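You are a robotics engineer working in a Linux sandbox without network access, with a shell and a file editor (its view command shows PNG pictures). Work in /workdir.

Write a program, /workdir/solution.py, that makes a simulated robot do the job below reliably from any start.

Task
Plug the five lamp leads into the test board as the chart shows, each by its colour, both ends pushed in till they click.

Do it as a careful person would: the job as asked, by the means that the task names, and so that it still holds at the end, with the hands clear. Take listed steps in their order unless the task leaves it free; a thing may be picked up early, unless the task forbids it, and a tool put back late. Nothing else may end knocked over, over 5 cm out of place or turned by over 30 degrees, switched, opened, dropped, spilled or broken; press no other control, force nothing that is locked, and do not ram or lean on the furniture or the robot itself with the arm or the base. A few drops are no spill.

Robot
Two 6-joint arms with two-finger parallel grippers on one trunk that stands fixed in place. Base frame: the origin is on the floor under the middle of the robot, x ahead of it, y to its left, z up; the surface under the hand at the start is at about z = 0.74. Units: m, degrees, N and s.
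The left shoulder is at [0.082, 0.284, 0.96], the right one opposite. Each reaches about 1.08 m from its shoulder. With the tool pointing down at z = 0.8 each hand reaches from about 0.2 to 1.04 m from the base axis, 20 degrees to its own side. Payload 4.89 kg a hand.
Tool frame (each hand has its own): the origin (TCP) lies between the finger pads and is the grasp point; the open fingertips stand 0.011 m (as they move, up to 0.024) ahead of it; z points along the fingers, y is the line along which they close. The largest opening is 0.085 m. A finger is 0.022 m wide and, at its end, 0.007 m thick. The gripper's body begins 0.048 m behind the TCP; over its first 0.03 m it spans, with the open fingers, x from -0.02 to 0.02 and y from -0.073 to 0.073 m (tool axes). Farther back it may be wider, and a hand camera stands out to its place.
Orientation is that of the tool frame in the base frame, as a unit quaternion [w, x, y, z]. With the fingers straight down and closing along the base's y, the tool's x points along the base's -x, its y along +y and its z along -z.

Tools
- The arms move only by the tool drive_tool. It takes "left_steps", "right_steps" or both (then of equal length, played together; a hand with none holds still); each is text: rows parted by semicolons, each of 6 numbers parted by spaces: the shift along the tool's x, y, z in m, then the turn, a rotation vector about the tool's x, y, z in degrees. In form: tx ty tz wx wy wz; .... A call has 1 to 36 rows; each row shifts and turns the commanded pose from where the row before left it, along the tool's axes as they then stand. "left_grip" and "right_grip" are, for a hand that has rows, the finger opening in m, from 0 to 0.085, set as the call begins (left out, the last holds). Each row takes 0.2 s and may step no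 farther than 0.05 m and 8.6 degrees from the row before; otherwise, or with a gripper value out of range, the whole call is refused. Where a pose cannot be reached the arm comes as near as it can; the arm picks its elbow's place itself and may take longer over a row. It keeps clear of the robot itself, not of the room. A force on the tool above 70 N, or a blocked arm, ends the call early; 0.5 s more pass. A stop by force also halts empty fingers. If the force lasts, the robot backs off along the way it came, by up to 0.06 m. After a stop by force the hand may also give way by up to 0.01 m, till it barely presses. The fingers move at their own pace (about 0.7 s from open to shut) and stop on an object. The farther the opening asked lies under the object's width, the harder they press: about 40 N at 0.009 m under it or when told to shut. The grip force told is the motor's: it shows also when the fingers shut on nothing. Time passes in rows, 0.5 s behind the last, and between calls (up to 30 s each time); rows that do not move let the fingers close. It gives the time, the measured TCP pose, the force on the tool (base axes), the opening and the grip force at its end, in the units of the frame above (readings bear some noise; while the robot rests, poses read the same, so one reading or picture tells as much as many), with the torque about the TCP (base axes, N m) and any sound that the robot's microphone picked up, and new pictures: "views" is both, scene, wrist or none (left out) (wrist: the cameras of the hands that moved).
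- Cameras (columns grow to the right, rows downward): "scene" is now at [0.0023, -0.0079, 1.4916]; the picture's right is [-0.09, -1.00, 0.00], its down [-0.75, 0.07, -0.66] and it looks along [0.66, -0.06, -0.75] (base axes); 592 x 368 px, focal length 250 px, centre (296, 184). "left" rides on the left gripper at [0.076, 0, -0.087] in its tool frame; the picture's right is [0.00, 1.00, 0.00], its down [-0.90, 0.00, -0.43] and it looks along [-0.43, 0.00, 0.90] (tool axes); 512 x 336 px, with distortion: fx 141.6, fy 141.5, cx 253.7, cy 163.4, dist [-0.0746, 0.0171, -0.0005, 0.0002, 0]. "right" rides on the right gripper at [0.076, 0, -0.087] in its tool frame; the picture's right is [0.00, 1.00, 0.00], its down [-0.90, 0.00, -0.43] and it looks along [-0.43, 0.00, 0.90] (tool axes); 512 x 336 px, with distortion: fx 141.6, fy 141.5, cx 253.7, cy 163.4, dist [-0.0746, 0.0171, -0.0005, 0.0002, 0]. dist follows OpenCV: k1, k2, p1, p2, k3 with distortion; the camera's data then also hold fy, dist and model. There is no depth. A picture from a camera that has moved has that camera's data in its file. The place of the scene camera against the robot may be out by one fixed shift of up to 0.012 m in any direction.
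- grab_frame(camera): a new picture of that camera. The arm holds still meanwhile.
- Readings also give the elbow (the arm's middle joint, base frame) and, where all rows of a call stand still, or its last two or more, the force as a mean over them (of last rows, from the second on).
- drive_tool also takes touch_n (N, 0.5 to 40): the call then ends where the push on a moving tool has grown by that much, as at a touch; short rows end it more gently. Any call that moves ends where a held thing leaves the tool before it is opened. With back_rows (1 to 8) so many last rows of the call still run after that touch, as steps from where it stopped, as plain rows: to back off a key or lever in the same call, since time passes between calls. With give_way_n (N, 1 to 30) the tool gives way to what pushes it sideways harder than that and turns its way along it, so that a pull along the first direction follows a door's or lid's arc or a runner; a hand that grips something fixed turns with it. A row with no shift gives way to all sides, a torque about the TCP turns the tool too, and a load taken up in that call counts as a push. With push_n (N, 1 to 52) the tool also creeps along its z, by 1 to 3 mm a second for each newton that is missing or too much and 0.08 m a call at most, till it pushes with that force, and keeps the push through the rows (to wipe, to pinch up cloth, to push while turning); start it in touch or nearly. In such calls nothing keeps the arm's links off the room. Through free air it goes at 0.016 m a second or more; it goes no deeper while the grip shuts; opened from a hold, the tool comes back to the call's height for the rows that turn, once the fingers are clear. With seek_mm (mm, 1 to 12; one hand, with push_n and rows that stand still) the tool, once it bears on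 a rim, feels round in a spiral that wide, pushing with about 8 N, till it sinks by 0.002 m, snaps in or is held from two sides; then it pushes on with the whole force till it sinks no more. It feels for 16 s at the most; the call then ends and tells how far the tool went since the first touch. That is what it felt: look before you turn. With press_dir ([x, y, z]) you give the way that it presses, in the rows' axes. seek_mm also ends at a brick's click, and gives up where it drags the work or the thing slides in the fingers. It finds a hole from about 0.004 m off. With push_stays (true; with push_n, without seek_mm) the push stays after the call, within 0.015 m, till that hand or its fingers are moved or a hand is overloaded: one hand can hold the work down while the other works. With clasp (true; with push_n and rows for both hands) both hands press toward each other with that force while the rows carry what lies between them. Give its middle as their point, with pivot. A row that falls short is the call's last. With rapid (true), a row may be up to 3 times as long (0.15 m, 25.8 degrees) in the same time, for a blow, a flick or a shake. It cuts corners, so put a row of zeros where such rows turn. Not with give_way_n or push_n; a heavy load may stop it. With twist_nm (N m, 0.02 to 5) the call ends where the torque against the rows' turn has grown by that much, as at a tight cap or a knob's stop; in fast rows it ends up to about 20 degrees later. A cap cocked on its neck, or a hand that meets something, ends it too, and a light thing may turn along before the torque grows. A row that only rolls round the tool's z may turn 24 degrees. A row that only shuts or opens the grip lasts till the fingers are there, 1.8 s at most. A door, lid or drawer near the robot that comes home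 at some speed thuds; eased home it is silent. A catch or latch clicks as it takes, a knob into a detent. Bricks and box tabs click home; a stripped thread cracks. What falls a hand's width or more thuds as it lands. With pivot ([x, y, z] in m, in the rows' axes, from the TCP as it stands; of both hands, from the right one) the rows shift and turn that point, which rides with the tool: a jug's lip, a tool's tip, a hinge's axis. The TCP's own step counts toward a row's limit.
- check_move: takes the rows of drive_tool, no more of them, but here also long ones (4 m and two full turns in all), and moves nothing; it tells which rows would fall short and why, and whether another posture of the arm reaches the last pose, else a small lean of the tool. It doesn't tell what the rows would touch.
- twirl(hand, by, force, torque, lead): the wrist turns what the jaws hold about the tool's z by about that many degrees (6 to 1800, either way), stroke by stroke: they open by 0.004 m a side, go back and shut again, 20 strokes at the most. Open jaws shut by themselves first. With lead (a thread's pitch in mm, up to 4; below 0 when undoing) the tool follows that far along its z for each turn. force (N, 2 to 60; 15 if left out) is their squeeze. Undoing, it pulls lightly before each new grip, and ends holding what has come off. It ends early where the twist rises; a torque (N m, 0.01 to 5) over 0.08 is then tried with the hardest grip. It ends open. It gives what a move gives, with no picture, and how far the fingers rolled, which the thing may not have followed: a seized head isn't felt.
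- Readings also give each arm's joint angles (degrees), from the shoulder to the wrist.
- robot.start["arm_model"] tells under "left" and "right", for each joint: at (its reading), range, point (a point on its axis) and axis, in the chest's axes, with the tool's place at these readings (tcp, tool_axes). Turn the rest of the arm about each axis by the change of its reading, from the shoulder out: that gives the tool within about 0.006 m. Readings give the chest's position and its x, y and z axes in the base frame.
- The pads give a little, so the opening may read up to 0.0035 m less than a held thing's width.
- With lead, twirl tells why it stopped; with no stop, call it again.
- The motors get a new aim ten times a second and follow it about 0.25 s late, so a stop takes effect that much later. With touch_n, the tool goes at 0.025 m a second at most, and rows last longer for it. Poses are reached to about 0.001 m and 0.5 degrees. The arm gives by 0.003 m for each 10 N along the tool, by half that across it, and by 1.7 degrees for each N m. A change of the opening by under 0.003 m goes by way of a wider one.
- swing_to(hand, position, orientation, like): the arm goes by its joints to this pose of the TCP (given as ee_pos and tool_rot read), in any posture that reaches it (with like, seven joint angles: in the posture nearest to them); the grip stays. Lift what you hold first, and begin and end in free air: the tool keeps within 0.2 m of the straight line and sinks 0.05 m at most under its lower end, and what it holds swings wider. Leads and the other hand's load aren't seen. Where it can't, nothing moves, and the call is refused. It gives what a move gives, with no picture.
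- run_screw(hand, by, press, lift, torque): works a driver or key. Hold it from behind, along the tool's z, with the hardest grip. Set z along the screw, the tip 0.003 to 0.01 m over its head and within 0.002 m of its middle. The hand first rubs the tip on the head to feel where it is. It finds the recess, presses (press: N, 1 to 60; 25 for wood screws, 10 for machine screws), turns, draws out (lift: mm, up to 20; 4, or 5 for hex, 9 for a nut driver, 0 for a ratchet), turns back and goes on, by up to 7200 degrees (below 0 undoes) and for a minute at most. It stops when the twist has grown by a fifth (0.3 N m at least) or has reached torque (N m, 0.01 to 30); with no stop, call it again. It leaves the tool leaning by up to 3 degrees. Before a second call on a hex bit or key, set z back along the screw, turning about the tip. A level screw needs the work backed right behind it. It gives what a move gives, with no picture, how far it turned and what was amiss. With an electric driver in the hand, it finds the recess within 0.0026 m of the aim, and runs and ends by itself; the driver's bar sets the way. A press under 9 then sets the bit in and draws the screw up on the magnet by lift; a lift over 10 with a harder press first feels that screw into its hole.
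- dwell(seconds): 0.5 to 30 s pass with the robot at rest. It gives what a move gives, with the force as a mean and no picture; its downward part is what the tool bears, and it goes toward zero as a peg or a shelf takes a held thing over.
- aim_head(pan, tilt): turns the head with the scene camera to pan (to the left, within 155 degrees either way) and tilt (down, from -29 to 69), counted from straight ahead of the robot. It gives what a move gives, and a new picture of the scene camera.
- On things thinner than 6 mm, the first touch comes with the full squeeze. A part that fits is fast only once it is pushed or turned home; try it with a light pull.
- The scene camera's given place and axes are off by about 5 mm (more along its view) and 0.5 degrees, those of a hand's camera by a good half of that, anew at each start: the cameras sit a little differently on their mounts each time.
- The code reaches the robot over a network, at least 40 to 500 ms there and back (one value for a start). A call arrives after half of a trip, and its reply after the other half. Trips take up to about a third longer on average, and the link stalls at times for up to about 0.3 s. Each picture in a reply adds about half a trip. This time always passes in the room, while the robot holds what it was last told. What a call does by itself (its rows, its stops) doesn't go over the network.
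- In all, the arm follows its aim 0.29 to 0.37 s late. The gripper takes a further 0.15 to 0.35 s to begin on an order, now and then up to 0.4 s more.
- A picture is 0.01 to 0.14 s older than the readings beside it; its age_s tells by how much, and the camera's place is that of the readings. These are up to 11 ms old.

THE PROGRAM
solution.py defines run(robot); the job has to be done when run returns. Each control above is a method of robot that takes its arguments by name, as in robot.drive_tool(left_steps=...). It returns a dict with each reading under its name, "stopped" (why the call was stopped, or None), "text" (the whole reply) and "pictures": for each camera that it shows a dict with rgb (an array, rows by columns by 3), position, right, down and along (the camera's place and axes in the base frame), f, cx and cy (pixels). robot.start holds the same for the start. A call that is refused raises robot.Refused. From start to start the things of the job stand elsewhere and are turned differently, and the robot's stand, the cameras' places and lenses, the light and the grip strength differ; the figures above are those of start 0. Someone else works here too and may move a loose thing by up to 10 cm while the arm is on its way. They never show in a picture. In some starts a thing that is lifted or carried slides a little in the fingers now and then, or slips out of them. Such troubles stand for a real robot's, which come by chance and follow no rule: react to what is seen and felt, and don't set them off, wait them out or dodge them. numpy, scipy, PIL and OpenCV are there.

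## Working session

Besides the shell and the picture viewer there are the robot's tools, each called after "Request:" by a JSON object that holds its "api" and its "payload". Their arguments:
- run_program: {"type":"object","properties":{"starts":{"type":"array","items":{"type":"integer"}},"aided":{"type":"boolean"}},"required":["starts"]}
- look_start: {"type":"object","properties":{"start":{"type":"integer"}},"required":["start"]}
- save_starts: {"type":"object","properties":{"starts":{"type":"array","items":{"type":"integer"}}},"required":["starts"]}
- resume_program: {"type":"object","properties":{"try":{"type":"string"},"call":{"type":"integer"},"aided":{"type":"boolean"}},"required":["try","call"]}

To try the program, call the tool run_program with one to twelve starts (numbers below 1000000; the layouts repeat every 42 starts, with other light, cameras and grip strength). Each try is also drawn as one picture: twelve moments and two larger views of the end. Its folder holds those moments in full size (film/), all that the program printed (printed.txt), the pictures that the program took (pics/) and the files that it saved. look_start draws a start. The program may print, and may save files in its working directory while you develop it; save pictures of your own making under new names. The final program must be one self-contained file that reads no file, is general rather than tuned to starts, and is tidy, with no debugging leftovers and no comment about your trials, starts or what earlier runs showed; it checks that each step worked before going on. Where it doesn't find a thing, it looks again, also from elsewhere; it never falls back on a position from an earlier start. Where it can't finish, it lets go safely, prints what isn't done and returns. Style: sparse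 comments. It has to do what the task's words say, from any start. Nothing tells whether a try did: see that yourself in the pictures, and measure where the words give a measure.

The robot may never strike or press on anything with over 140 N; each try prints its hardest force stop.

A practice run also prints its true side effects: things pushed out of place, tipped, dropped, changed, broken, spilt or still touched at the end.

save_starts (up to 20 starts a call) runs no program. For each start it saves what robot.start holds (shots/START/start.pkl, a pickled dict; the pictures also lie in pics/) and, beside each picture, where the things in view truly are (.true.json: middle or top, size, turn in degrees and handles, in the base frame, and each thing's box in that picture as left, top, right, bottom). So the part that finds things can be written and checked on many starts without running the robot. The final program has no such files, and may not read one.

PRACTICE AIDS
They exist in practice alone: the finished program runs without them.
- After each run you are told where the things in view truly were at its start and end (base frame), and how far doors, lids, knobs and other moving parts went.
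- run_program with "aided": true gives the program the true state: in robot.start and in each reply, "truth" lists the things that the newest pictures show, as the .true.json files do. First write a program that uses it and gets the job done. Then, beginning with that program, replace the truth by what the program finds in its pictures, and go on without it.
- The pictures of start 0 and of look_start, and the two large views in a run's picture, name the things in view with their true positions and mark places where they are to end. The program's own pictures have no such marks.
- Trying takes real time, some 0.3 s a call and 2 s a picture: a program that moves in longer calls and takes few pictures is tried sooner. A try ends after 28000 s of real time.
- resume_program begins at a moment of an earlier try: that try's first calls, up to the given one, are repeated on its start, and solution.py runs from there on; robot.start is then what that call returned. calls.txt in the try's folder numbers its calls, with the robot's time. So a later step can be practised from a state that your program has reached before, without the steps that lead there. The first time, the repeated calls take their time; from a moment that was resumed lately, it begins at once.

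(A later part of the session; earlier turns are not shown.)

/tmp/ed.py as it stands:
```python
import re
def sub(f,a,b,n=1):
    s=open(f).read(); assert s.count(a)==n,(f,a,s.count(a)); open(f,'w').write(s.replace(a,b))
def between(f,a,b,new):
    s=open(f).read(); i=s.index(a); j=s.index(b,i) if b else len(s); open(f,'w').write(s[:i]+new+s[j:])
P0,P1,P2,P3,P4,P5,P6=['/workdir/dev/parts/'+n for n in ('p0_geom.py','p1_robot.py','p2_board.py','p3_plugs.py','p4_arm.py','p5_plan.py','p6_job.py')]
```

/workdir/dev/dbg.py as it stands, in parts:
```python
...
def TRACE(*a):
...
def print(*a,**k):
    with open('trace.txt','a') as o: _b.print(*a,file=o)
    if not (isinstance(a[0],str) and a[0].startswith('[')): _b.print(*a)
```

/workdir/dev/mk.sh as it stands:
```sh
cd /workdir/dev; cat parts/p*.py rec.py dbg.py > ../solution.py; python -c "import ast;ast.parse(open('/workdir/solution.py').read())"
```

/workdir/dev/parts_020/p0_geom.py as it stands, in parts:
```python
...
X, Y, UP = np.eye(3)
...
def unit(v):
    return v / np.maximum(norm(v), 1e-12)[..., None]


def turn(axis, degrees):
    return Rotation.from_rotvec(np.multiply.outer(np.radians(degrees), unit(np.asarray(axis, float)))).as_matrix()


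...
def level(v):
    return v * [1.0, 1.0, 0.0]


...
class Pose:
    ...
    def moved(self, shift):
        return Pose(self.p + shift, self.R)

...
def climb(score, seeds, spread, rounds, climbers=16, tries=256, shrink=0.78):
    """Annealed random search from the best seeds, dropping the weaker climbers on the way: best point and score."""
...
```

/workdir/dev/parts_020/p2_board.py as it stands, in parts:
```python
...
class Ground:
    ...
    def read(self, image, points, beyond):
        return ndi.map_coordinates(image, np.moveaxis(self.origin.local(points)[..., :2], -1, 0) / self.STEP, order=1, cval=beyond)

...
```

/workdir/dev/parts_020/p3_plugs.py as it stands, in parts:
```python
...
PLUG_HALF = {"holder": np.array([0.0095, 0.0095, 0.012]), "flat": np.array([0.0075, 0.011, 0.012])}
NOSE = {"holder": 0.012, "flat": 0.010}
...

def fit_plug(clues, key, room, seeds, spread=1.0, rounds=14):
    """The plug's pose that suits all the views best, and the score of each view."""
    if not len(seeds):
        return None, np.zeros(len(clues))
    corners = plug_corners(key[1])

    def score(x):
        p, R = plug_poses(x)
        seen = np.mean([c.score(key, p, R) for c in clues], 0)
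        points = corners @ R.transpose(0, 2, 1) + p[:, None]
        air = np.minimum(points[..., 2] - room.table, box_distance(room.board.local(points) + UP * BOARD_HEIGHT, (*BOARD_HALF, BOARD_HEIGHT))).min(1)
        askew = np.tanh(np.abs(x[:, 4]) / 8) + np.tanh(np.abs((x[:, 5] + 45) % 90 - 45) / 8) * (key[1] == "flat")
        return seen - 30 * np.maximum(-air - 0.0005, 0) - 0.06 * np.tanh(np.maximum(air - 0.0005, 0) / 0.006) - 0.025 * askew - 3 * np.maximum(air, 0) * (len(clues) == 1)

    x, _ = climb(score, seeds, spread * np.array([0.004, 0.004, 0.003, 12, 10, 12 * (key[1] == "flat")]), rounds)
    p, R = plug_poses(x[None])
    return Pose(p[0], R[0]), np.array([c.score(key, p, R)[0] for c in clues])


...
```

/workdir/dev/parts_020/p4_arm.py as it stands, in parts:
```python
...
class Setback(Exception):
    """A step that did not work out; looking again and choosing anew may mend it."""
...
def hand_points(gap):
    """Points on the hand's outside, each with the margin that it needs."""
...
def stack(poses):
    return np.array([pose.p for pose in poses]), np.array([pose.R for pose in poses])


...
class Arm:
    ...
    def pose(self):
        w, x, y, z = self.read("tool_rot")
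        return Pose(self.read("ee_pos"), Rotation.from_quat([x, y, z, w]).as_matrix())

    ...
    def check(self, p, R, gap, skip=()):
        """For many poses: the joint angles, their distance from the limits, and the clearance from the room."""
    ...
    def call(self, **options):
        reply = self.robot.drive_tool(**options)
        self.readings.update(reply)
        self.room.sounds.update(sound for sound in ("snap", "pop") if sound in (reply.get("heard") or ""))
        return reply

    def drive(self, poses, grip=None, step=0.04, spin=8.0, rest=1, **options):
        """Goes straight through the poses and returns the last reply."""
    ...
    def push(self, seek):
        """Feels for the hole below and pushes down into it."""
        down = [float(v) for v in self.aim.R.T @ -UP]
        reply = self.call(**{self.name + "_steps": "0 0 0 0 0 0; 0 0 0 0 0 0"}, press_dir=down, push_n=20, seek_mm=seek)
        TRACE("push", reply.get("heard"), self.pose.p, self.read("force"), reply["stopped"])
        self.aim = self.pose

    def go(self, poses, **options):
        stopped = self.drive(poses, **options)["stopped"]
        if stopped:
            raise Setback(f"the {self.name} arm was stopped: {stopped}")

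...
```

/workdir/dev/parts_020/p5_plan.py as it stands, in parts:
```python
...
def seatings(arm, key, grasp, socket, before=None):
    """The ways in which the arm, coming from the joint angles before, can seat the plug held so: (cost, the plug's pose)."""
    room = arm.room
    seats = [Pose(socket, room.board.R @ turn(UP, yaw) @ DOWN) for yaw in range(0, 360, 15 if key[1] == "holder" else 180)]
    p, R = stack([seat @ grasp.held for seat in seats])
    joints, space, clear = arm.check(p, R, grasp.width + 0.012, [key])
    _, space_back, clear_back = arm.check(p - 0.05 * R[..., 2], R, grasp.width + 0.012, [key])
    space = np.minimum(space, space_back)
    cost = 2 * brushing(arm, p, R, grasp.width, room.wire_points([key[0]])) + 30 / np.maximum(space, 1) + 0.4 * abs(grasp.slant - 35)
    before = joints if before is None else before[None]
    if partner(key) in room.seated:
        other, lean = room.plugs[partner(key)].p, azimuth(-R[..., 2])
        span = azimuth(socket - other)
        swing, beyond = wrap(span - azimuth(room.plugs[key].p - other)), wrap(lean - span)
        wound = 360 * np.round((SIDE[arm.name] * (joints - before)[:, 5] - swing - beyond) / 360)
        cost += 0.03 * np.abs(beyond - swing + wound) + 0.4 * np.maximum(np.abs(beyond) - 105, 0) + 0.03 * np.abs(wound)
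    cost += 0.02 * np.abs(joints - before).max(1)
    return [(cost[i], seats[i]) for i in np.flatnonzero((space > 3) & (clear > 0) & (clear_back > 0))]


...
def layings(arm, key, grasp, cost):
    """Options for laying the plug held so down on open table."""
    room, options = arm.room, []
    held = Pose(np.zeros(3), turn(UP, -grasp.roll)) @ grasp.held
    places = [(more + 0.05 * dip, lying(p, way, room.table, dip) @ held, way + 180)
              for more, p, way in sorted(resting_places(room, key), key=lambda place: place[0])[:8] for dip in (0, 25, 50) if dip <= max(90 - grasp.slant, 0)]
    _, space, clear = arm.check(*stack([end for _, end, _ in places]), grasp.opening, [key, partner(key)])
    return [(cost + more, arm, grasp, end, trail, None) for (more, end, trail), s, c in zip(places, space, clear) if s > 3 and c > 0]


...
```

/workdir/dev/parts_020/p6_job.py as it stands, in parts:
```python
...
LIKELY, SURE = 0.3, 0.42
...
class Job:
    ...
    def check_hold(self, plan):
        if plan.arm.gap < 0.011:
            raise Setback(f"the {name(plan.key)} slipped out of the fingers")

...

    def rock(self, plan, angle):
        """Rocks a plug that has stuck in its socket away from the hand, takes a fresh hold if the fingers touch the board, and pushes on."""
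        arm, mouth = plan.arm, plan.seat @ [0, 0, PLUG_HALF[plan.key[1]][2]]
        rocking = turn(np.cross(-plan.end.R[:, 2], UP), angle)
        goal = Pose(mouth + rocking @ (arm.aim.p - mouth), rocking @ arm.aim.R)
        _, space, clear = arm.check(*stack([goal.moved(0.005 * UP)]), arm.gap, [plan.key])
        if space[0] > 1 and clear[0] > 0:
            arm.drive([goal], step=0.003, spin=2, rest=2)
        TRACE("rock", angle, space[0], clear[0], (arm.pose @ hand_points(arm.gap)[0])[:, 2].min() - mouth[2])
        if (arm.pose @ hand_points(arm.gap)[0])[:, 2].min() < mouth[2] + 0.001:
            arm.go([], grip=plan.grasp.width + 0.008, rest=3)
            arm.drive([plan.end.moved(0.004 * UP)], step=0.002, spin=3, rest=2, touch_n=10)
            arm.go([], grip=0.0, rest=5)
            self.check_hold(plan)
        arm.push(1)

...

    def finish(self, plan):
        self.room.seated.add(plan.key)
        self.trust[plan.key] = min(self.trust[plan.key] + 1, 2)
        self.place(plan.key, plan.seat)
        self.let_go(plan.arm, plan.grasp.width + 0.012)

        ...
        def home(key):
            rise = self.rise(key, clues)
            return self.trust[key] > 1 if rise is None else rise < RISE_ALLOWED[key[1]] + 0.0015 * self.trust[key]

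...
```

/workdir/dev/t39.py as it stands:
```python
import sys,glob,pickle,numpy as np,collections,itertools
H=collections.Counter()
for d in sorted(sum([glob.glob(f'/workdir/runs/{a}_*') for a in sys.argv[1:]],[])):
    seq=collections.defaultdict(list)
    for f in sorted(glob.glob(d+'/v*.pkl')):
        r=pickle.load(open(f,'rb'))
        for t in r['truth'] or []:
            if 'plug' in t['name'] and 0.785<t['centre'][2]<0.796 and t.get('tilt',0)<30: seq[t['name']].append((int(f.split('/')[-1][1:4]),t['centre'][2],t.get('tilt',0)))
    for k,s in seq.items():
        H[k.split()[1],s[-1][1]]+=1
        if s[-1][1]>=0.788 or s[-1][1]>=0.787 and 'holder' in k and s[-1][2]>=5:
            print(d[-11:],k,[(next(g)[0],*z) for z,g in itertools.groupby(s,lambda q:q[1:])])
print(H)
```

```bash
cd /workdir/dev; python - <<'E'
exec(open('/tmp/ed.py').read())
between(P6,'    def rock(self, plan, angle):','    def finish(self, plan):','''    def finger_room(self, arm):
        """How far the fingertips are over the board."""
        return (arm.pose @ hand_points(arm.gap)[0])[:, 2].min() - self.room.board.p[2]

    def hold_higher(self, plan):
        plan.arm.go([], grip=plan.grasp.width + 0.008, rest=3)
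        plan.arm.drive([plan.end.moved(0.004 * UP)], step=0.002, spin=3, rest=2, touch_n=10)
        plan.arm.go([], grip=0.0, rest=5)

    def rock(self, plan, angle):
        """Rocks a plug that has stuck in its socket away from the hand and pushes on."""
        arm, mouth = plan.arm, plan.seat @ [0, 0, PLUG_HALF[plan.key[1]][2]]
        rocking = turn(np.cross(-plan.end.R[:, 2], UP), angle)
        goal = Pose(mouth + rocking @ (arm.aim.p - mouth), rocking @ arm.aim.R)
        _, space, clear = arm.check(*stack([goal.moved(0.005 * UP)]), arm.gap, [plan.key])
        if space[0] > 1 and clear[0] > 0:
            arm.drive([goal], step=0.003, spin=2, rest=2)
        TRACE("rock", angle, space[0], clear[0], self.finger_room(arm))
        if self.finger_room(arm) < 0.001:
            self.hold_higher(plan)
            self.check_hold(plan)
        arm.push(1)

    def insert(self, plan, seek):
        """Pushes the held plug into the socket below it; tells whether it clicked."""
        arm, sounds = plan.arm, self.room.sounds
        sounds["snap"] = 0
        arm.push(seek)
        TRACE("depth", (arm.pose.p - plan.end.p) * 1000)
        smooth = sounds["snap"] > 0
        if not smooth:
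            self.check_hold(plan)
            slide, match = self.slide(plan)
            offset = arm.pose.p - plan.end.p
            askew = np.clip(np.degrees(offset @ unit(level(-plan.end.R[:, 2])) / 0.025), -12, 12)
            for angle in (askew, 8, -15):
                if match > LIKELY and offset[2] - slide < NOSE[plan.key[1]] - 0.0035 and not sounds["snap"]:
                    self.rock(plan, angle)
        # The latch takes a little before the plug is right home.
        if sounds["snap"] and (not smooth or self.finger_room(arm) < 0.0002):
            TRACE("again", smooth, self.finger_room(arm))
            self.hold_higher(plan)
            arm.push(1)
        return sounds["snap"] > 0

''')
sub(P3,'def fit_plug(clues, key, room, seeds, spread=1.0, rounds=14):','def fit_plug(clues, key, room, seeds, rounds=14):')
sub(P3,'climb(score, seeds, spread * np.array([0.004, 0.004, 0.003, 12','climb(score, seeds, np.array([0.004, 0.004, 0.003, 12')
sub(P4,'''        reply = self.robot.drive_tool(**options)
''','''        try:
            reply = self.robot.drive_tool(**options)
        except self.robot.Refused as refusal:
            raise Setback(f"a move of the {self.name} arm was refused: {refusal}") from refusal
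''')
E
grep -n "spread=" parts/*.py; sh mk.sh; python - <<'E'
import ast,collections,re
src=''.join(open(f'/workdir/dev/parts/{n}').read() for n in ('p0_geom.py','p1_robot.py','p2_board.py','p3_plugs.py','p4_arm.py','p5_plan.py','p6_job.py'))
t=ast.parse(src)
words=collections.Counter(re.findall(r'[A-Za-z_]\w*',src))
for n in ast.walk(t):
    if isinstance(n,(ast.FunctionDef,ast.ClassDef)) and words[n.name]<2: print('unused def',n.name)
    if isinstance(n,ast.FunctionDef):
        st={x.id for x in ast.walk(n) if isinstance(x,ast.Name) and isinstance(x.ctx,ast.Store)}|{a.arg for a in n.args.args}
        ld={x.id for x in ast.walk(n) if isinstance(x,ast.Name) and isinstance(x.ctx,ast.Load)}
        u=st-ld-{'_','self'}
        if u: print(n.name,u)
for n in t.body:
    if isinstance(n,ast.Assign):
        for x in ast.walk(n.targets[0]):
            if isinstance(x,ast.Name) and words[x.id]<2: print('unused const',x.id)
at_s={x.attr for x in ast.walk(t) if isinstance(x,ast.Attribute) and isinstance(x.ctx,ast.Store)}
at_l={x.attr for x in ast.walk(t) if isinstance(x,ast.Attribute) and isinstance(x.ctx,ast.Load)}
print('attrs',at_s-at_l)
print(max(len(l) for l in src.split('\n')), sum(len(l)>140 for l in src.split('\n')))
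E
```

```text
layings {'options'}
unused def run
unused def __matmul__
attrs set()
170 16
```

```bash
cd /workdir/dev; python - <<'E'
exec(open('/tmp/ed.py').read())
sub(P5,'''    room, options = arm.room, []
    held =''','''    room = arm.room
    held =''')
E
sh mk.sh; df -h /workdir | tail -1; du -sh /workdir/runs
```

```text
/dev/vda        252G   14G   68G  17% /
12G	/workdir/runs
```

Request:
{"api": "run_program", "payload": {"starts": [32,34,35,36,37,38,0,3,4,8,16,20], "aided": true}}

```text
start 32: the program ran to its end; ended at 1055 s after 306 calls; force stops 0; side effects: none; picture: runs/021_start32/film.png
truly, at the start (base frame, m): red lamp lead middle [0.686, -0.284, 0.744]; red holder plug middle [0.835, -0.311, 0.75], turned -100.0 degrees; red banded flat plug middle [0.538, -0.258, 0.747], turned -100.0 degrees; yellow lamp lead middle [0.617, 0.203, 0.745]; yellow holder plug middle [0.768, 0.185, 0.75], turned -96.0 degrees; yellow banded flat plug middle [0.468, 0.216, 0.747], turned -96.0 degrees; green lamp lead middle [0.713, 0.351, 0.744]; green holder plug middle [0.86, 0.318, 0.75], turned -103.0 degrees; green banded flat plug middle [0.567, 0.385, 0.747], turned -103.0 degrees; blue lamp lead middle [0.58, -0.154, 0.744]; blue holder plug middle [0.727, -0.188, 0.75], turned -109.0 degrees; blue banded flat plug middle [0.441, -0.092, 0.747], turned -109.0 degrees; black lamp lead middle [0.649, 0.334, 0.745]; black holder plug middle [0.797, 0.367, 0.75], turned -79.0 degrees; black banded flat plug middle [0.504, 0.298, 0.747], turned -77.0 degrees
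truly, at the end (base frame, m): red lamp lead middle [0.646, 0.082, 0.859]; red holder plug middle [0.69, 0.14, 0.786], turned 25.0 degrees; red banded flat plug middle [0.586, 0.02, 0.787], turned -90.0 degrees; yellow lamp lead middle [0.649, 0.12, 0.857]; yellow holder plug middle [0.69, 0.08, 0.786], turned -91.0 degrees; yellow banded flat plug middle [0.586, 0.14, 0.787], turned -90.0 degrees; green lamp lead middle [0.648, 0.051, 0.864]; green holder plug middle [0.69, 0.02, 0.786], turned -91.0 degrees; green banded flat plug middle [0.586, 0.08, 0.787], turned -89.0 degrees; blue lamp lead middle [0.647, -0.089, 0.864]; blue holder plug middle [0.69, -0.04, 0.786], turned -92.0 degrees; blue banded flat plug middle [0.586, -0.1, 0.787], turned -91.0 degrees; black lamp lead middle [0.652, -0.059, 0.862]; black holder plug middle [0.69, -0.1, 0.786], turned -164.0 degrees; black banded flat plug middle [0.586, -0.04, 0.787], turned -91.0 degrees; lamp holder middle [0.56, 0.68, 0.76], turned -90.0 degrees
Setback: the black holder plug is not where it was.
All five leads are plugged in.
real 1707 cpu 206

start 34: the program ran to its end; ended at 937 s after 293 calls; force stops 0; side effects: none; picture: runs/021_start34/film.png
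truly, at the start (base frame, m): red lamp lead middle [0.627, -0.41, 0.744]; red holder plug middle [0.777, -0.39, 0.75], turned -82.0 degrees; red banded flat plug middle [0.479, -0.43, 0.747], turned -82.0 degrees; yellow lamp lead middle [0.651, 0.163, 0.744]; yellow holder plug middle [0.801, 0.159, 0.75], turned -92.0 degrees; yellow banded flat plug middle [0.501, 0.167, 0.747], turned -91.0 degrees; green lamp lead middle [0.628, 0.319, 0.744]; green holder plug middle [0.777, 0.342, 0.75], turned -81.0 degrees; green banded flat plug middle [0.48, 0.295, 0.747], turned -81.0 degrees; blue lamp lead middle [0.602, -0.28, 0.744]; blue holder plug middle [0.747, -0.321, 0.75], turned -105.0 degrees; blue banded flat plug middle [0.457, -0.241, 0.747], turned -105.0 degrees; black lamp lead middle [0.586, 0.153, 0.746]; black holder plug middle [0.727, 0.204, 0.75], turned -69.0 degrees; black banded flat plug middle [0.445, 0.105, 0.747], turned -70.0 degrees; wiring chart middle [0.925, -0.169, 0.873], turned -85.0 degrees
truly, at the end (base frame, m): red lamp lead middle [0.629, -0.007, 0.857]; red holder plug middle [0.69, 0.04, 0.786], turned -146.0 degrees; red banded flat plug middle [0.586, -0.08, 0.787], turned -90.0 degrees; yellow lamp lead middle [0.647, 0.005, 0.863]; yellow holder plug middle [0.69, -0.02, 0.786], turned -90.0 degrees; yellow banded flat plug middle [0.586, 0.04, 0.787], turned -89.0 degrees; green lamp lead middle [0.648, -0.056, 0.862]; green holder plug middle [0.69, -0.08, 0.786], turned -45.0 degrees; green banded flat plug middle [0.586, -0.02, 0.787], turned -90.0 degrees; blue lamp lead middle [0.648, -0.165, 0.862]; blue holder plug middle [0.69, -0.14, 0.786], turned -90.0 degrees; blue banded flat plug middle [0.586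, -0.2, 0.787], turned -89.0 degrees; black lamp lead middle [0.645, -0.161, 0.863]; black holder plug middle [0.69, -0.201, 0.787], turned -115.0 degrees; black banded flat plug middle [0.586, -0.14, 0.787], turned -90.0 degrees; lamp holder middle [0.56, 0.58, 0.76], turned -90.0 degrees
All five leads are plugged in.
real 1590 cpu 200

start 35: the program ran to its end; ended at 997 s after 309 calls; force stops 0; side effects: none; picture: runs/021_start35/film.png
truly, at the start (base frame, m): red lamp lead middle [0.699, -0.278, 0.744]; red holder plug middle [0.85, -0.272, 0.75], turned -87.0 degrees; red banded flat plug middle [0.549, -0.285, 0.747], turned -87.0 degrees; yellow lamp lead middle [0.65, 0.203, 0.745]; yellow holder plug middle [0.796, 0.239, 0.75], turned -76.0 degrees; yellow banded flat plug middle [0.505, 0.164, 0.747], turned -76.0 degrees; green lamp lead middle [0.73, 0.307, 0.744]; green holder plug middle [0.881, 0.31, 0.75], turned -89.0 degrees; green banded flat plug middle [0.58, 0.304, 0.747], turned -89.0 degrees; blue lamp lead middle [0.734, -0.21, 0.744]; blue holder plug middle [0.885, -0.205, 0.75], turned -88.0 degrees; blue banded flat plug middle [0.584, -0.215, 0.747], turned -88.0 degrees; black lamp lead middle [0.675, 0.371, 0.744]; black holder plug middle [0.826, 0.384, 0.75], turned -85.0 degrees; black banded flat plug middle [0.526, 0.359, 0.747], turned -85.0 degrees; dust boot middle [0.72, 0.67, 0.755], turned -90.0 degrees
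truly, at the end (base frame, m): red lamp lead middle [0.704, 0.074, 0.857]; red holder plug middle [0.74, 0.14, 0.786], turned 60.0 degrees; red banded flat plug middle [0.636, 0.02, 0.787], turned -91.0 degrees; yellow lamp lead middle [0.705, 0.129, 0.835]; yellow holder plug middle [0.74, 0.08, 0.786], turned -88.0 degrees; yellow banded flat plug middle [0.636, 0.14, 0.787], turned -90.0 degrees; green lamp lead middle [0.701, 0.07, 0.853]; green holder plug middle [0.74, 0.02, 0.786], turned -75.0 degrees; green banded flat plug middle [0.636, 0.08, 0.787], turned -89.0 degrees; blue lamp lead middle [0.698, -0.063, 0.861]; blue holder plug middle [0.74, -0.04, 0.786], turned -88.0 degrees; blue banded flat plug middle [0.636, -0.1, 0.787], turned -90.0 degrees; black lamp lead middle [0.695, -0.062, 0.862]; black holder plug middle [0.74, -0.1, 0.786], turned -90.0 degrees; black banded flat plug middle [0.636, -0.04, 0.787], turned -89.0 degrees; lamp holder middle [0.61, 0.68, 0.76], turned -90.0 degrees
truly, parts that move: brown mailer left front ear turns from 90 (shut) to 0 (open) degrees: -0 at the start, -0 to -0 on the way, -0 at the end
Setback: the red flat plug slipped out of the fingers.
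All five leads are plugged in.
real 1647 cpu 208

start 36: the program ran to its end; ended at 1063 s after 303 calls; force stops 0; side effects: none; picture: runs/021_start36/film.png
truly, at the start (base frame, m): red lamp lead middle [0.788, -0.447, 0.744]; red holder plug middle [0.929, -0.394, 0.75], turned -69.0 degrees; red banded flat plug middle [0.648, -0.5, 0.747], turned -69.0 degrees; yellow lamp lead middle [0.767, 0.159, 0.744]; yellow holder plug middle [0.917, 0.148, 0.75], turned -94.0 degrees; yellow banded flat plug middle [0.617, 0.169, 0.747], turned -94.0 degrees; green lamp lead middle [0.709, 0.335, 0.744]; green holder plug middle [0.858, 0.358, 0.75], turned -81.0 degrees; green banded flat plug middle [0.561, 0.313, 0.747], turned -81.0 degrees; blue lamp lead middle [0.693, -0.293, 0.744]; blue holder plug middle [0.843, -0.31, 0.75], turned -96.0 degrees; blue banded flat plug middle [0.544, -0.277, 0.747], turned -96.0 degrees; black lamp lead middle [0.779, 0.279, 0.744]; black holder plug middle [0.921, 0.33, 0.75], turned -70.0 degrees; black banded flat plug middle [0.638, 0.229, 0.747], turned -70.0 degrees; coiled holder lead middle [0.67, -0.7, 0.749], turned -60.0 degrees
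truly, at the end (base frame, m): red lamp lead middle [0.755, -0.027, 0.856]; red holder plug middle [0.79, 0.04, 0.786], turned 8.0 degrees; red banded flat plug middle [0.686, -0.08, 0.787], turned -90.0 degrees; yellow lamp lead middle [0.745, 0.006, 0.864]; yellow holder plug middle [0.79, -0.02, 0.786], turned -77.0 degrees; yellow banded flat plug middle [0.686, 0.04, 0.787], turned -90.0 degrees; green lamp lead middle [0.749, -0.06, 0.858]; green holder plug middle [0.79, -0.08, 0.786], turned -15.0 degrees; green banded flat plug middle [0.685, -0.02, 0.787], turned -90.0 degrees; blue lamp lead middle [0.747, -0.164, 0.862]; blue holder plug middle [0.79, -0.14, 0.786], turned -105.0 degrees; blue banded flat plug middle [0.686, -0.2, 0.787], turned -91.0 degrees; black lamp lead middle [0.746, -0.16, 0.863]; black holder plug middle [0.79, -0.2, 0.786], turned -105.0 degrees; black banded flat plug middle [0.686, -0.14, 0.787], turned -90.0 degrees; lamp holder middle [0.66, 0.58, 0.76], turned -90.0 degrees
All five leads are plugged in.
real 1705 cpu 205

start 37: the program ran to its end; ended at 1143 s after 318 calls; force stops 0; side effects: none; picture: runs/021_start37/film.png
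truly, at the start (base frame, m): red lamp lead middle [0.825, -0.33, 0.744]; red holder plug middle [0.976, -0.344, 0.75], turned -95.0 degrees; red banded flat plug middle [0.676, -0.318, 0.747], turned -95.0 degrees; yellow lamp lead middle [0.795, 0.251, 0.744]; yellow holder plug middle [0.943, 0.283, 0.75], turned -78.0 degrees; yellow banded flat plug middle [0.649, 0.218, 0.747], turned -78.0 degrees; green lamp lead middle [0.785, 0.424, 0.744]; green holder plug middle [0.936, 0.427, 0.75], turned -89.0 degrees; green banded flat plug middle [0.635, 0.422, 0.747], turned -89.0 degrees; blue lamp lead middle [0.874, -0.245, 0.744]; blue holder plug middle [1.023, -0.266, 0.75], turned -98.0 degrees; blue banded flat plug middle [0.725, -0.223, 0.747], turned -98.0 degrees; black lamp lead middle [0.772, 0.338, 0.744]; black holder plug middle [0.921, 0.364, 0.75], turned -80.0 degrees; black banded flat plug middle [0.624, 0.313, 0.747], turned -80.0 degrees
truly, at the end (base frame, m): red lamp lead middle [0.797, 0.08, 0.86]; red holder plug middle [0.84, 0.14, 0.786], turned -4.0 degrees; red banded flat plug middle [0.736, 0.02, 0.787], turned -89.0 degrees; yellow lamp lead middle [0.797, 0.111, 0.86]; yellow holder plug middle [0.84, 0.08, 0.786], turned -60.0 degrees; yellow banded flat plug middle [0.736, 0.14, 0.787], turned -91.0 degrees; green lamp lead middle [0.797, 0.044, 0.863]; green holder plug middle [0.84, 0.02, 0.786], turned -53.0 degrees; green banded flat plug middle [0.736, 0.08, 0.787], turned -90.0 degrees; blue lamp lead middle [0.794, -0.066, 0.861]; blue holder plug middle [0.84, -0.041, 0.787], turned -120.0 degrees; blue banded flat plug middle [0.736, -0.1, 0.787], turned -90.0 degrees; black lamp lead middle [0.799, -0.058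, 0.862]; black holder plug middle [0.84, -0.1, 0.786], turned -118.0 degrees; black banded flat plug middle [0.736, -0.04, 0.788], turned -90.0 degrees; brown mailer left front ear middle [0.632, -0.798, 0.741], turned to -0.0 degrees (shut 90.0, open 0.0)
truly, parts that move: brown mailer left front ear turns from 90 (shut) to 0 (open) degrees: -0 at the start, -0 to -0 on the way, -0 at the end; brown mailer left inner wall turns from 90 (shut) to 0 (open) degrees: -0 at the start, -0 to -0 on the way, -0 at the end
All five leads are plugged in.
real 1740 cpu 197

start 38: the program ran to its end; ended at 1131 s after 314 calls; force stops 0; side effects: none; picture: runs/021_start38/film.png
truly, at the start (base frame, m): red lamp lead middle [0.703, -0.356, 0.744]; red holder plug middle [0.854, -0.35, 0.75], turned -88.0 degrees; red banded flat plug middle [0.553, -0.362, 0.747], turned -88.0 degrees; yellow lamp lead middle [0.833, 0.241, 0.744]; yellow holder plug middle [0.983, 0.259, 0.75], turned -83.0 degrees; yellow banded flat plug middle [0.684, 0.223, 0.747], turned -83.0 degrees; green lamp lead middle [0.792, 0.361, 0.744]; green holder plug middle [0.942, 0.343, 0.75], turned -97.0 degrees; green banded flat plug middle [0.644, 0.379, 0.747], turned -97.0 degrees; blue lamp lead middle [0.686, -0.247, 0.744]; blue holder plug middle [0.825, -0.306, 0.75], turned -113.0 degrees; blue banded flat plug middle [0.548, -0.188, 0.747], turned -113.0 degrees; black lamp lead middle [0.709, 0.2, 0.744]; black holder plug middle [0.846, 0.262, 0.75], turned -66.0 degrees; black banded flat plug middle [0.572, 0.138, 0.747], turned -66.0 degrees
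truly, at the end (base frame, m): red lamp lead middle [0.746, 0.031, 0.86]; red holder plug middle [0.79, 0.09, 0.786], turned -18.0 degrees; red banded flat plug middle [0.686, -0.03, 0.787], turned -90.0 degrees; yellow lamp lead middle [0.744, 0.063, 0.861]; yellow holder plug middle [0.79, 0.03, 0.786], turned -74.0 degrees; yellow banded flat plug middle [0.686, 0.09, 0.787], turned -89.0 degrees; green lamp lead middle [0.743, -0.014, 0.861]; green holder plug middle [0.79, -0.029, 0.787], turned -55.0 degrees; green banded flat plug middle [0.686, 0.03, 0.787], turned -90.0 degrees; blue lamp lead middle [0.746, -0.115, 0.864]; blue holder plug middle [0.79, -0.09, 0.786], turned -106.0 degrees; blue banded flat plug middle [0.686, -0.15, 0.787], turned -90.0 degrees; black lamp lead middle [0.74, -0.113, 0.866]; black holder plug middle [0.79, -0.151, 0.786], turned -154.0 degrees; black banded flat plug middle [0.686, -0.09, 0.787], turned -90.0 degrees; lamp holder middle [0.66, 0.63, 0.76], turned -90.0 degrees
All five leads are plugged in.
real 1730 cpu 183

start 0: the program ran to its end; ended at 989 s after 290 calls; force stops 0; side effects: none; picture: runs/021_start0/film.png
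truly, at the start (base frame, m): red lamp lead middle [0.69, -0.351, 0.744]; red holder plug middle [0.832, -0.3, 0.75], turned -70.0 degrees; red banded flat plug middle [0.549, -0.402, 0.747], turned -70.0 degrees; yellow lamp lead middle [0.638, 0.183, 0.744]; yellow holder plug middle [0.776, 0.121, 0.75], turned -114.0 degrees; yellow banded flat plug middle [0.501, 0.245, 0.747], turned -114.0 degrees; green lamp lead middle [0.69, 0.379, 0.744]; green holder plug middle [0.841, 0.381, 0.75], turned -89.0 degrees; green banded flat plug middle [0.541, 0.376, 0.747], turned -89.0 degrees; blue lamp lead middle [0.626, -0.226, 0.744]; blue holder plug middle [0.775, -0.197, 0.75], turned -79.0 degrees; blue banded flat plug middle [0.479, -0.254, 0.747], turned -79.0 degrees; black lamp lead middle [0.712, 0.309, 0.744]; black holder plug middle [0.862, 0.326, 0.75], turned -83.0 degrees; black banded flat plug middle [0.563, 0.291, 0.747], turned -83.0 degrees; dust boot middle [0.67, 0.62, 0.755], turned -90.0 degrees
truly, at the end (base frame, m): red lamp lead middle [0.645, 0.032, 0.86]; red holder plug middle [0.69, 0.09, 0.787], turned -32.0 degrees; red banded flat plug middle [0.586, -0.03, 0.787], turned -89.0 degrees; yellow lamp lead middle [0.647, 0.065, 0.859]; yellow holder plug middle [0.69, 0.03, 0.786], turned -91.0 degrees; yellow banded flat plug middle [0.586, 0.09, 0.787], turned -90.0 degrees; green lamp lead middle [0.648, -0.005, 0.863]; green holder plug middle [0.69, -0.03, 0.786], turned -48.0 degrees; green banded flat plug middle [0.586, 0.03, 0.787], turned -90.0 degrees; blue lamp lead middle [0.652, -0.118, 0.861]; blue holder plug middle [0.69, -0.09, 0.786], turned -45.0 degrees; blue banded flat plug middle [0.586, -0.15, 0.787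], turned -90.0 degrees; black lamp lead middle [0.644, -0.111, 0.862]; black holder plug middle [0.69, -0.15, 0.786], turned -103.0 degrees; black banded flat plug middle [0.586, -0.09, 0.787], turned -90.0 degrees; lamp holder middle [0.56, 0.63, 0.76], turned -90.0 degrees
All five leads are plugged in.
real 1582 cpu 185

start 3: the program ran to its end; ended at 1020 s after 315 calls; force stops 0; side effects: none; picture: runs/021_start3/film.png
truly, at the start (base frame, m): red lamp lead middle [0.613, -0.342, 0.744]; red holder plug middle [0.757, -0.386, 0.75], turned -107.0 degrees; red banded flat plug middle [0.469, -0.299, 0.747], turned -107.0 degrees; yellow lamp lead middle [0.75, 0.25, 0.744]; yellow holder plug middle [0.901, 0.252, 0.75], turned -87.0 degrees; yellow banded flat plug middle [0.601, 0.238, 0.747], turned -87.0 degrees; green lamp lead middle [0.71, 0.411, 0.744]; green holder plug middle [0.861, 0.422, 0.75], turned -86.0 degrees; green banded flat plug middle [0.56, 0.4, 0.747], turned -86.0 degrees; blue lamp lead middle [0.666, -0.221, 0.744]; blue holder plug middle [0.817, -0.229, 0.75], turned -93.0 degrees; blue banded flat plug middle [0.517, -0.213, 0.747], turned -93.0 degrees; black lamp lead middle [0.605, 0.258, 0.746]; black holder plug middle [0.756, 0.241, 0.75], turned -95.0 degrees; black banded flat plug middle [0.456, 0.268, 0.747], turned -95.0 degrees; wiring chart middle [0.932, 0.011, 0.873], turned -93.0 degrees
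truly, at the end (base frame, m): red lamp lead middle [0.649, 0.078, 0.859]; red holder plug middle [0.69, 0.14, 0.786], turned -37.0 degrees; red banded flat plug middle [0.586, 0.019, 0.788], turned -90.0 degrees; yellow lamp lead middle [0.65, 0.123, 0.857]; yellow holder plug middle [0.69, 0.08, 0.786], turned -35.0 degrees; yellow banded flat plug middle [0.586, 0.14, 0.787], turned -90.0 degrees; green lamp lead middle [0.65, 0.045, 0.862]; green holder plug middle [0.69, 0.02, 0.786], turned -45.0 degrees; green banded flat plug middle [0.586, 0.08, 0.787], turned -90.0 degrees; blue lamp lead middle [0.648, -0.065, 0.861]; blue holder plug middle [0.69, -0.04, 0.786], turned -91.0 degrees; blue banded flat plug middle [0.586, -0.1, 0.787], turned -90.0 degrees; black lamp lead middle [0.647, -0.063, 0.863]; black holder plug middle [0.69, -0.101, 0.787], turned -91.0 degrees; black banded flat plug middle [0.586, -0.04, 0.787], turned -90.0 degrees; lamp holder middle [0.56, 0.68, 0.76], turned -90.0 degrees
All five leads are plugged in.
real 1651 cpu 182

start 4: the program ran to its end; ended at 993 s after 288 calls; force stops 0; side effects: none; picture: runs/021_start4/film.png
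truly, at the start (base frame, m): red lamp lead middle [0.686, -0.424, 0.744]; red holder plug middle [0.836, -0.41, 0.75], turned -85.0 degrees; red banded flat plug middle [0.536, -0.438, 0.747], turned -85.0 degrees; yellow lamp lead middle [0.584, 0.146, 0.744]; yellow holder plug middle [0.731, 0.178, 0.75], turned -77.0 degrees; yellow banded flat plug middle [0.437, 0.113, 0.747], turned -77.0 degrees; green lamp lead middle [0.686, 0.304, 0.744]; green holder plug middle [0.836, 0.273, 0.75], turned -97.0 degrees; green banded flat plug middle [0.537, 0.312, 0.747], turned -97.0 degrees; blue lamp lead middle [0.656, -0.315, 0.744]; blue holder plug middle [0.806, -0.334, 0.75], turned -97.0 degrees; blue banded flat plug middle [0.507, -0.297, 0.747], turned -97.0 degrees; black lamp lead middle [0.608, 0.263, 0.744]; black holder plug middle [0.759, 0.28, 0.75], turned -83.0 degrees; black banded flat plug middle [0.459, 0.246, 0.747], turned -83.0 degrees
truly, at the end (base frame, m): red lamp lead middle [0.632, -0.009, 0.859]; red holder plug middle [0.69, 0.04, 0.786], turned -124.0 degrees; red banded flat plug middle [0.586, -0.08, 0.787], turned -90.0 degrees; yellow lamp lead middle [0.649, 0.007, 0.862]; yellow holder plug middle [0.69, -0.02, 0.786], turned -89.0 degrees; yellow banded flat plug middle [0.586, 0.04, 0.787], turned -90.0 degrees; green lamp lead middle [0.647, -0.045, 0.864]; green holder plug middle [0.69, -0.08, 0.786], turned -45.0 degrees; green banded flat plug middle [0.585, -0.02, 0.787], turned -90.0 degrees; blue lamp lead middle [0.649, -0.164, 0.861]; blue holder plug middle [0.69, -0.14, 0.786], turned -80.0 degrees; blue banded flat plug middle [0.586, -0.2, 0.787], turned -90.0 degrees; black lamp lead middle [0.647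, -0.161, 0.862]; black holder plug middle [0.691, -0.201, 0.787], turned -104.0 degrees; black banded flat plug middle [0.586, -0.14, 0.787], turned -90.0 degrees; lamp holder middle [0.56, 0.58, 0.76], turned -90.0 degrees
truly, parts that move: brown mailer left inner wall turns from 90 (shut) to 0 (open) degrees: -0 at the start, -0 to -0 on the way, -0 at the end
All five leads are plugged in.
real 1575 cpu 178

start 8: the program ran to its end; ended at 1042 s after 291 calls; force stops 0; side effects: none; picture: runs/021_start8/film.png
truly, at the start (base frame, m): red lamp lead middle [0.698, -0.27, 0.744]; red holder plug middle [0.849, -0.269, 0.75], turned -90.0 degrees; red banded flat plug middle [0.548, -0.271, 0.747], turned -90.0 degrees; yellow lamp lead middle [0.692, 0.259, 0.744]; yellow holder plug middle [0.842, 0.28, 0.75], turned -82.0 degrees; yellow banded flat plug middle [0.544, 0.237, 0.747], turned -82.0 degrees; green lamp lead middle [0.799, 0.429, 0.744]; green holder plug middle [0.943, 0.386, 0.75], turned -107.0 degrees; green banded flat plug middle [0.655, 0.472, 0.747], turned -107.0 degrees; blue lamp lead middle [0.715, -0.189, 0.744]; blue holder plug middle [0.865, -0.18, 0.75], turned -86.0 degrees; blue banded flat plug middle [0.565, -0.198, 0.747], turned -86.0 degrees; black lamp lead middle [0.697, 0.435, 0.744]; black holder plug middle [0.847, 0.421, 0.75], turned -95.0 degrees; black banded flat plug middle [0.548, 0.449, 0.747], turned -95.0 degrees; lamp holder middle [0.66, 0.73, 0.76], turned -90.0 degrees
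truly, at the end (base frame, m): red lamp lead middle [0.746, 0.131, 0.859]; red holder plug middle [0.79, 0.19, 0.786], turned -18.0 degrees; red banded flat plug middle [0.686, 0.07, 0.787], turned -91.0 degrees; yellow lamp lead middle [0.746, 0.167, 0.861]; yellow holder plug middle [0.79, 0.13, 0.787], turned -73.0 degrees; yellow banded flat plug middle [0.686, 0.19, 0.787], turned -90.0 degrees; green lamp lead middle [0.748, 0.1, 0.864]; green holder plug middle [0.79, 0.071, 0.787], turned -75.0 degrees; green banded flat plug middle [0.686, 0.13, 0.787], turned -91.0 degrees; blue lamp lead middle [0.749, -0.016, 0.861]; blue holder plug middle [0.79, 0.009, 0.786], turned -105.0 degrees; blue banded flat plug middle [0.686, -0.05, 0.787], turned -90.0 degrees; black lamp lead middle [0.746, -0.009, 0.862]; black holder plug middle [0.79, -0.051, 0.786], turned -105.0 degrees; black banded flat plug middle [0.686, 0.01, 0.787], turned -90.0 degrees; brown mailer left front ear middle [0.582, -0.748, 0.741], turned to -0.0 degrees (shut 90.0, open 0.0)
truly, parts that move: brown mailer left front ear turns from 90 (shut) to 0 (open) degrees: -0 at the start, -0 to -0 on the way, -0 at the end; brown mailer left inner wall turns from 90 (shut) to 0 (open) degrees: -0 at the start, -0 to -0 on the way, -0 at the end
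All five leads are plugged in.
real 1619 cpu 178

start 16: the program ran to its end; ended at 1016 s after 298 calls; force stops 0; side effects: none; picture: runs/021_start16/film.png
truly, at the start (base frame, m): red lamp lead middle [0.775, -0.367, 0.744]; red holder plug middle [0.925, -0.385, 0.75], turned -97.0 degrees; red banded flat plug middle [0.626, -0.349, 0.747], turned -97.0 degrees; yellow lamp lead middle [0.653, 0.137, 0.744]; yellow holder plug middle [0.804, 0.134, 0.75], turned -91.0 degrees; yellow banded flat plug middle [0.503, 0.139, 0.747], turned -91.0 degrees; green lamp lead middle [0.68, 0.305, 0.744]; green holder plug middle [0.83, 0.285, 0.75], turned -97.0 degrees; green banded flat plug middle [0.531, 0.324, 0.747], turned -97.0 degrees; blue lamp lead middle [0.666, -0.293, 0.744]; blue holder plug middle [0.817, -0.284, 0.75], turned -86.0 degrees; blue banded flat plug middle [0.516, -0.303, 0.747], turned -86.0 degrees; black lamp lead middle [0.758, 0.276, 0.752]; black holder plug middle [0.906, 0.297, 0.75], turned -82.0 degrees; black banded flat plug middle [0.608, 0.254, 0.747], turned -82.0 degrees; lamp holder middle [0.61, 0.58, 0.76], turned -90.0 degrees
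truly, at the end (base frame, m): red lamp lead middle [0.7, -0.025, 0.859]; red holder plug middle [0.74, 0.04, 0.786], turned 4.0 degrees; red banded flat plug middle [0.636, -0.08, 0.787], turned -90.0 degrees; yellow lamp lead middle [0.694, 0.008, 0.865]; yellow holder plug middle [0.74, -0.02, 0.786], turned -73.0 degrees; yellow banded flat plug middle [0.636, 0.04, 0.787], turned -89.0 degrees; green lamp lead middle [0.702, -0.048, 0.86]; green holder plug middle [0.74, -0.08, 0.786], turned -64.0 degrees; green banded flat plug middle [0.636, -0.02, 0.787], turned -90.0 degrees; blue lamp lead middle [0.701, -0.162, 0.858]; blue holder plug middle [0.74, -0.14, 0.786], turned -49.0 degrees; blue banded flat plug middle [0.636, -0.2, 0.787], turned -91.0 degrees; black lamp lead middle [0.703, -0.167, 0.862]; black holder plug middle [0.74, -0.201, 0.786], turned -107.0 degrees; black banded flat plug middle [0.636, -0.14, 0.787], turned -90.0 degrees; lamp holder middle [0.61, 0.58, 0.76], turned -90.0 degrees
All five leads are plugged in.
real 1672 cpu 208

start 20: the program ran to its end; ended at 987 s after 293 calls; force stops 0; side effects: none; picture: runs/021_start20/film.png
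truly, at the start (base frame, m): red lamp lead middle [0.73, -0.307, 0.744]; red holder plug middle [0.875, -0.35, 0.75], turned -107.0 degrees; red banded flat plug middle [0.587, -0.264, 0.747], turned -107.0 degrees; yellow lamp lead middle [0.668, 0.284, 0.744]; yellow holder plug middle [0.819, 0.287, 0.75], turned -89.0 degrees; yellow banded flat plug middle [0.518, 0.281, 0.747], turned -89.0 degrees; green lamp lead middle [0.733, 0.42, 0.744]; green holder plug middle [0.884, 0.431, 0.75], turned -86.0 degrees; green banded flat plug middle [0.583, 0.409, 0.747], turned -86.0 degrees; blue lamp lead middle [0.671, -0.242, 0.744]; blue holder plug middle [0.821, -0.23, 0.75], turned -86.0 degrees; blue banded flat plug middle [0.521, -0.253, 0.747], turned -86.0 degrees; black lamp lead middle [0.784, 0.35, 0.744]; black holder plug middle [0.935, 0.35, 0.75], turned -90.0 degrees; black banded flat plug middle [0.634, 0.349, 0.747], turned -90.0 degrees; dust boot middle [0.72, 0.67, 0.755], turned -90.0 degrees
truly, at the end (base frame, m): red lamp lead middle [0.702, 0.073, 0.858]; red holder plug middle [0.74, 0.14, 0.786], turned 16.0 degrees; red banded flat plug middle [0.636, 0.02, 0.787], turned -90.0 degrees; yellow lamp lead middle [0.697, 0.107, 0.856]; yellow holder plug middle [0.74, 0.08, 0.786], turned -90.0 degrees; yellow banded flat plug middle [0.636, 0.14, 0.787], turned -90.0 degrees; green lamp lead middle [0.702, 0.046, 0.861]; green holder plug middle [0.74, 0.02, 0.786], turned -62.0 degrees; green banded flat plug middle [0.636, 0.08, 0.787], turned -90.0 degrees; blue lamp lead middle [0.696, -0.063, 0.861]; blue holder plug middle [0.74, -0.041, 0.787], turned -107.0 degrees; blue banded flat plug middle [0.635, -0.1, 0.787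], turned -90.0 degrees; black lamp lead middle [0.694, -0.063, 0.863]; black holder plug middle [0.741, -0.101, 0.787], turned -91.0 degrees; black banded flat plug middle [0.636, -0.04, 0.787], turned -90.0 degrees; lamp holder middle [0.61, 0.68, 0.76], turned -90.0 degrees
truly, parts that move: brown mailer left front ear turns from 90 (shut) to 0 (open) degrees: -0 at the start, -0 to -0 on the way, -0 at the end
All five leads are plugged in.
real 1646 cpu 183
```

```bash
cd /workdir/dev; python t39.py 021; grep -h -A1 " again " ../runs/021_*/trace.txt | cut -c1-150 | head -60; grep -c "snag\|pop" ../runs/021_*/trace.txt
```

```text
/021_start3 red banded flat plug [(282, 0.788, 3), (297, 0.788, 4)]
021_start37 black banded flat plug [(112, 0.788, 4), (127, 0.788, 3)]
Counter({('banded', 0.787): 58, ('holder', 0.786): 50, ('holder', 0.787): 10, ('banded', 0.788): 2})
[134 510 1047 163] again False 0.0
[138 533 1077 163] push None [ 0.7494 -0.2159  0.8087] [-3.3, 0.1, 6.5] None
--
[228 771 1348 169] again False 0.006
[232 795 1390 169] push None [0.7512 0.0909 0.8114] [0.0, 5.1, 5.8] None
--
[84 317 778 113] again False 0.002
[88 340 810 113] push None [ 0.7005 -0.0506  0.8121] [-4.7, -0.8, 8.4] None
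--
[214 700 1243 157] again True -0.004
[218 723 1278 157] push None [0.5664 0.1402 0.8091] [0.3, 0.2, 7.8] None
--
[265 899 1552 196] again True 0.0
[269 922 1585 196] push None [0.5695 0.0198 0.8111] [-0.2, 1.0, 8.1] None
--
[235 824 1443 191] again False 0.003
[239 847 1480 191] push None [ 0.7992 -0.0059  0.8111] [-2.5, 4.9, 9.2] None
--
[130 513 1021 144] again True -0.01
[134 537 1051 144] push None [ 0.8448 -0.1177  0.8088] [-3.2, -1.9, 9.3] None
--
[108 436 923 127] again True -0.004
[112 461 958 127] push None [ 0.6616 -0.0898  0.8085] [-1.5, -1.5, 8.8] None
../runs/021_start0/trace.txt:0
../runs/021_start16/trace.txt:0
../runs/021_start20/trace.txt:0
../runs/021_start3/trace.txt:0
../runs/021_start32/trace.txt:0
../runs/021_start34/trace.txt:0
../runs/021_start35/trace.txt:0
../runs/021_start36/trace.txt:0
../runs/021_start37/trace.txt:0
../runs/021_start38/trace.txt:0
../runs/021_start4/trace.txt:0
../runs/021_start8/trace.txt:0
```

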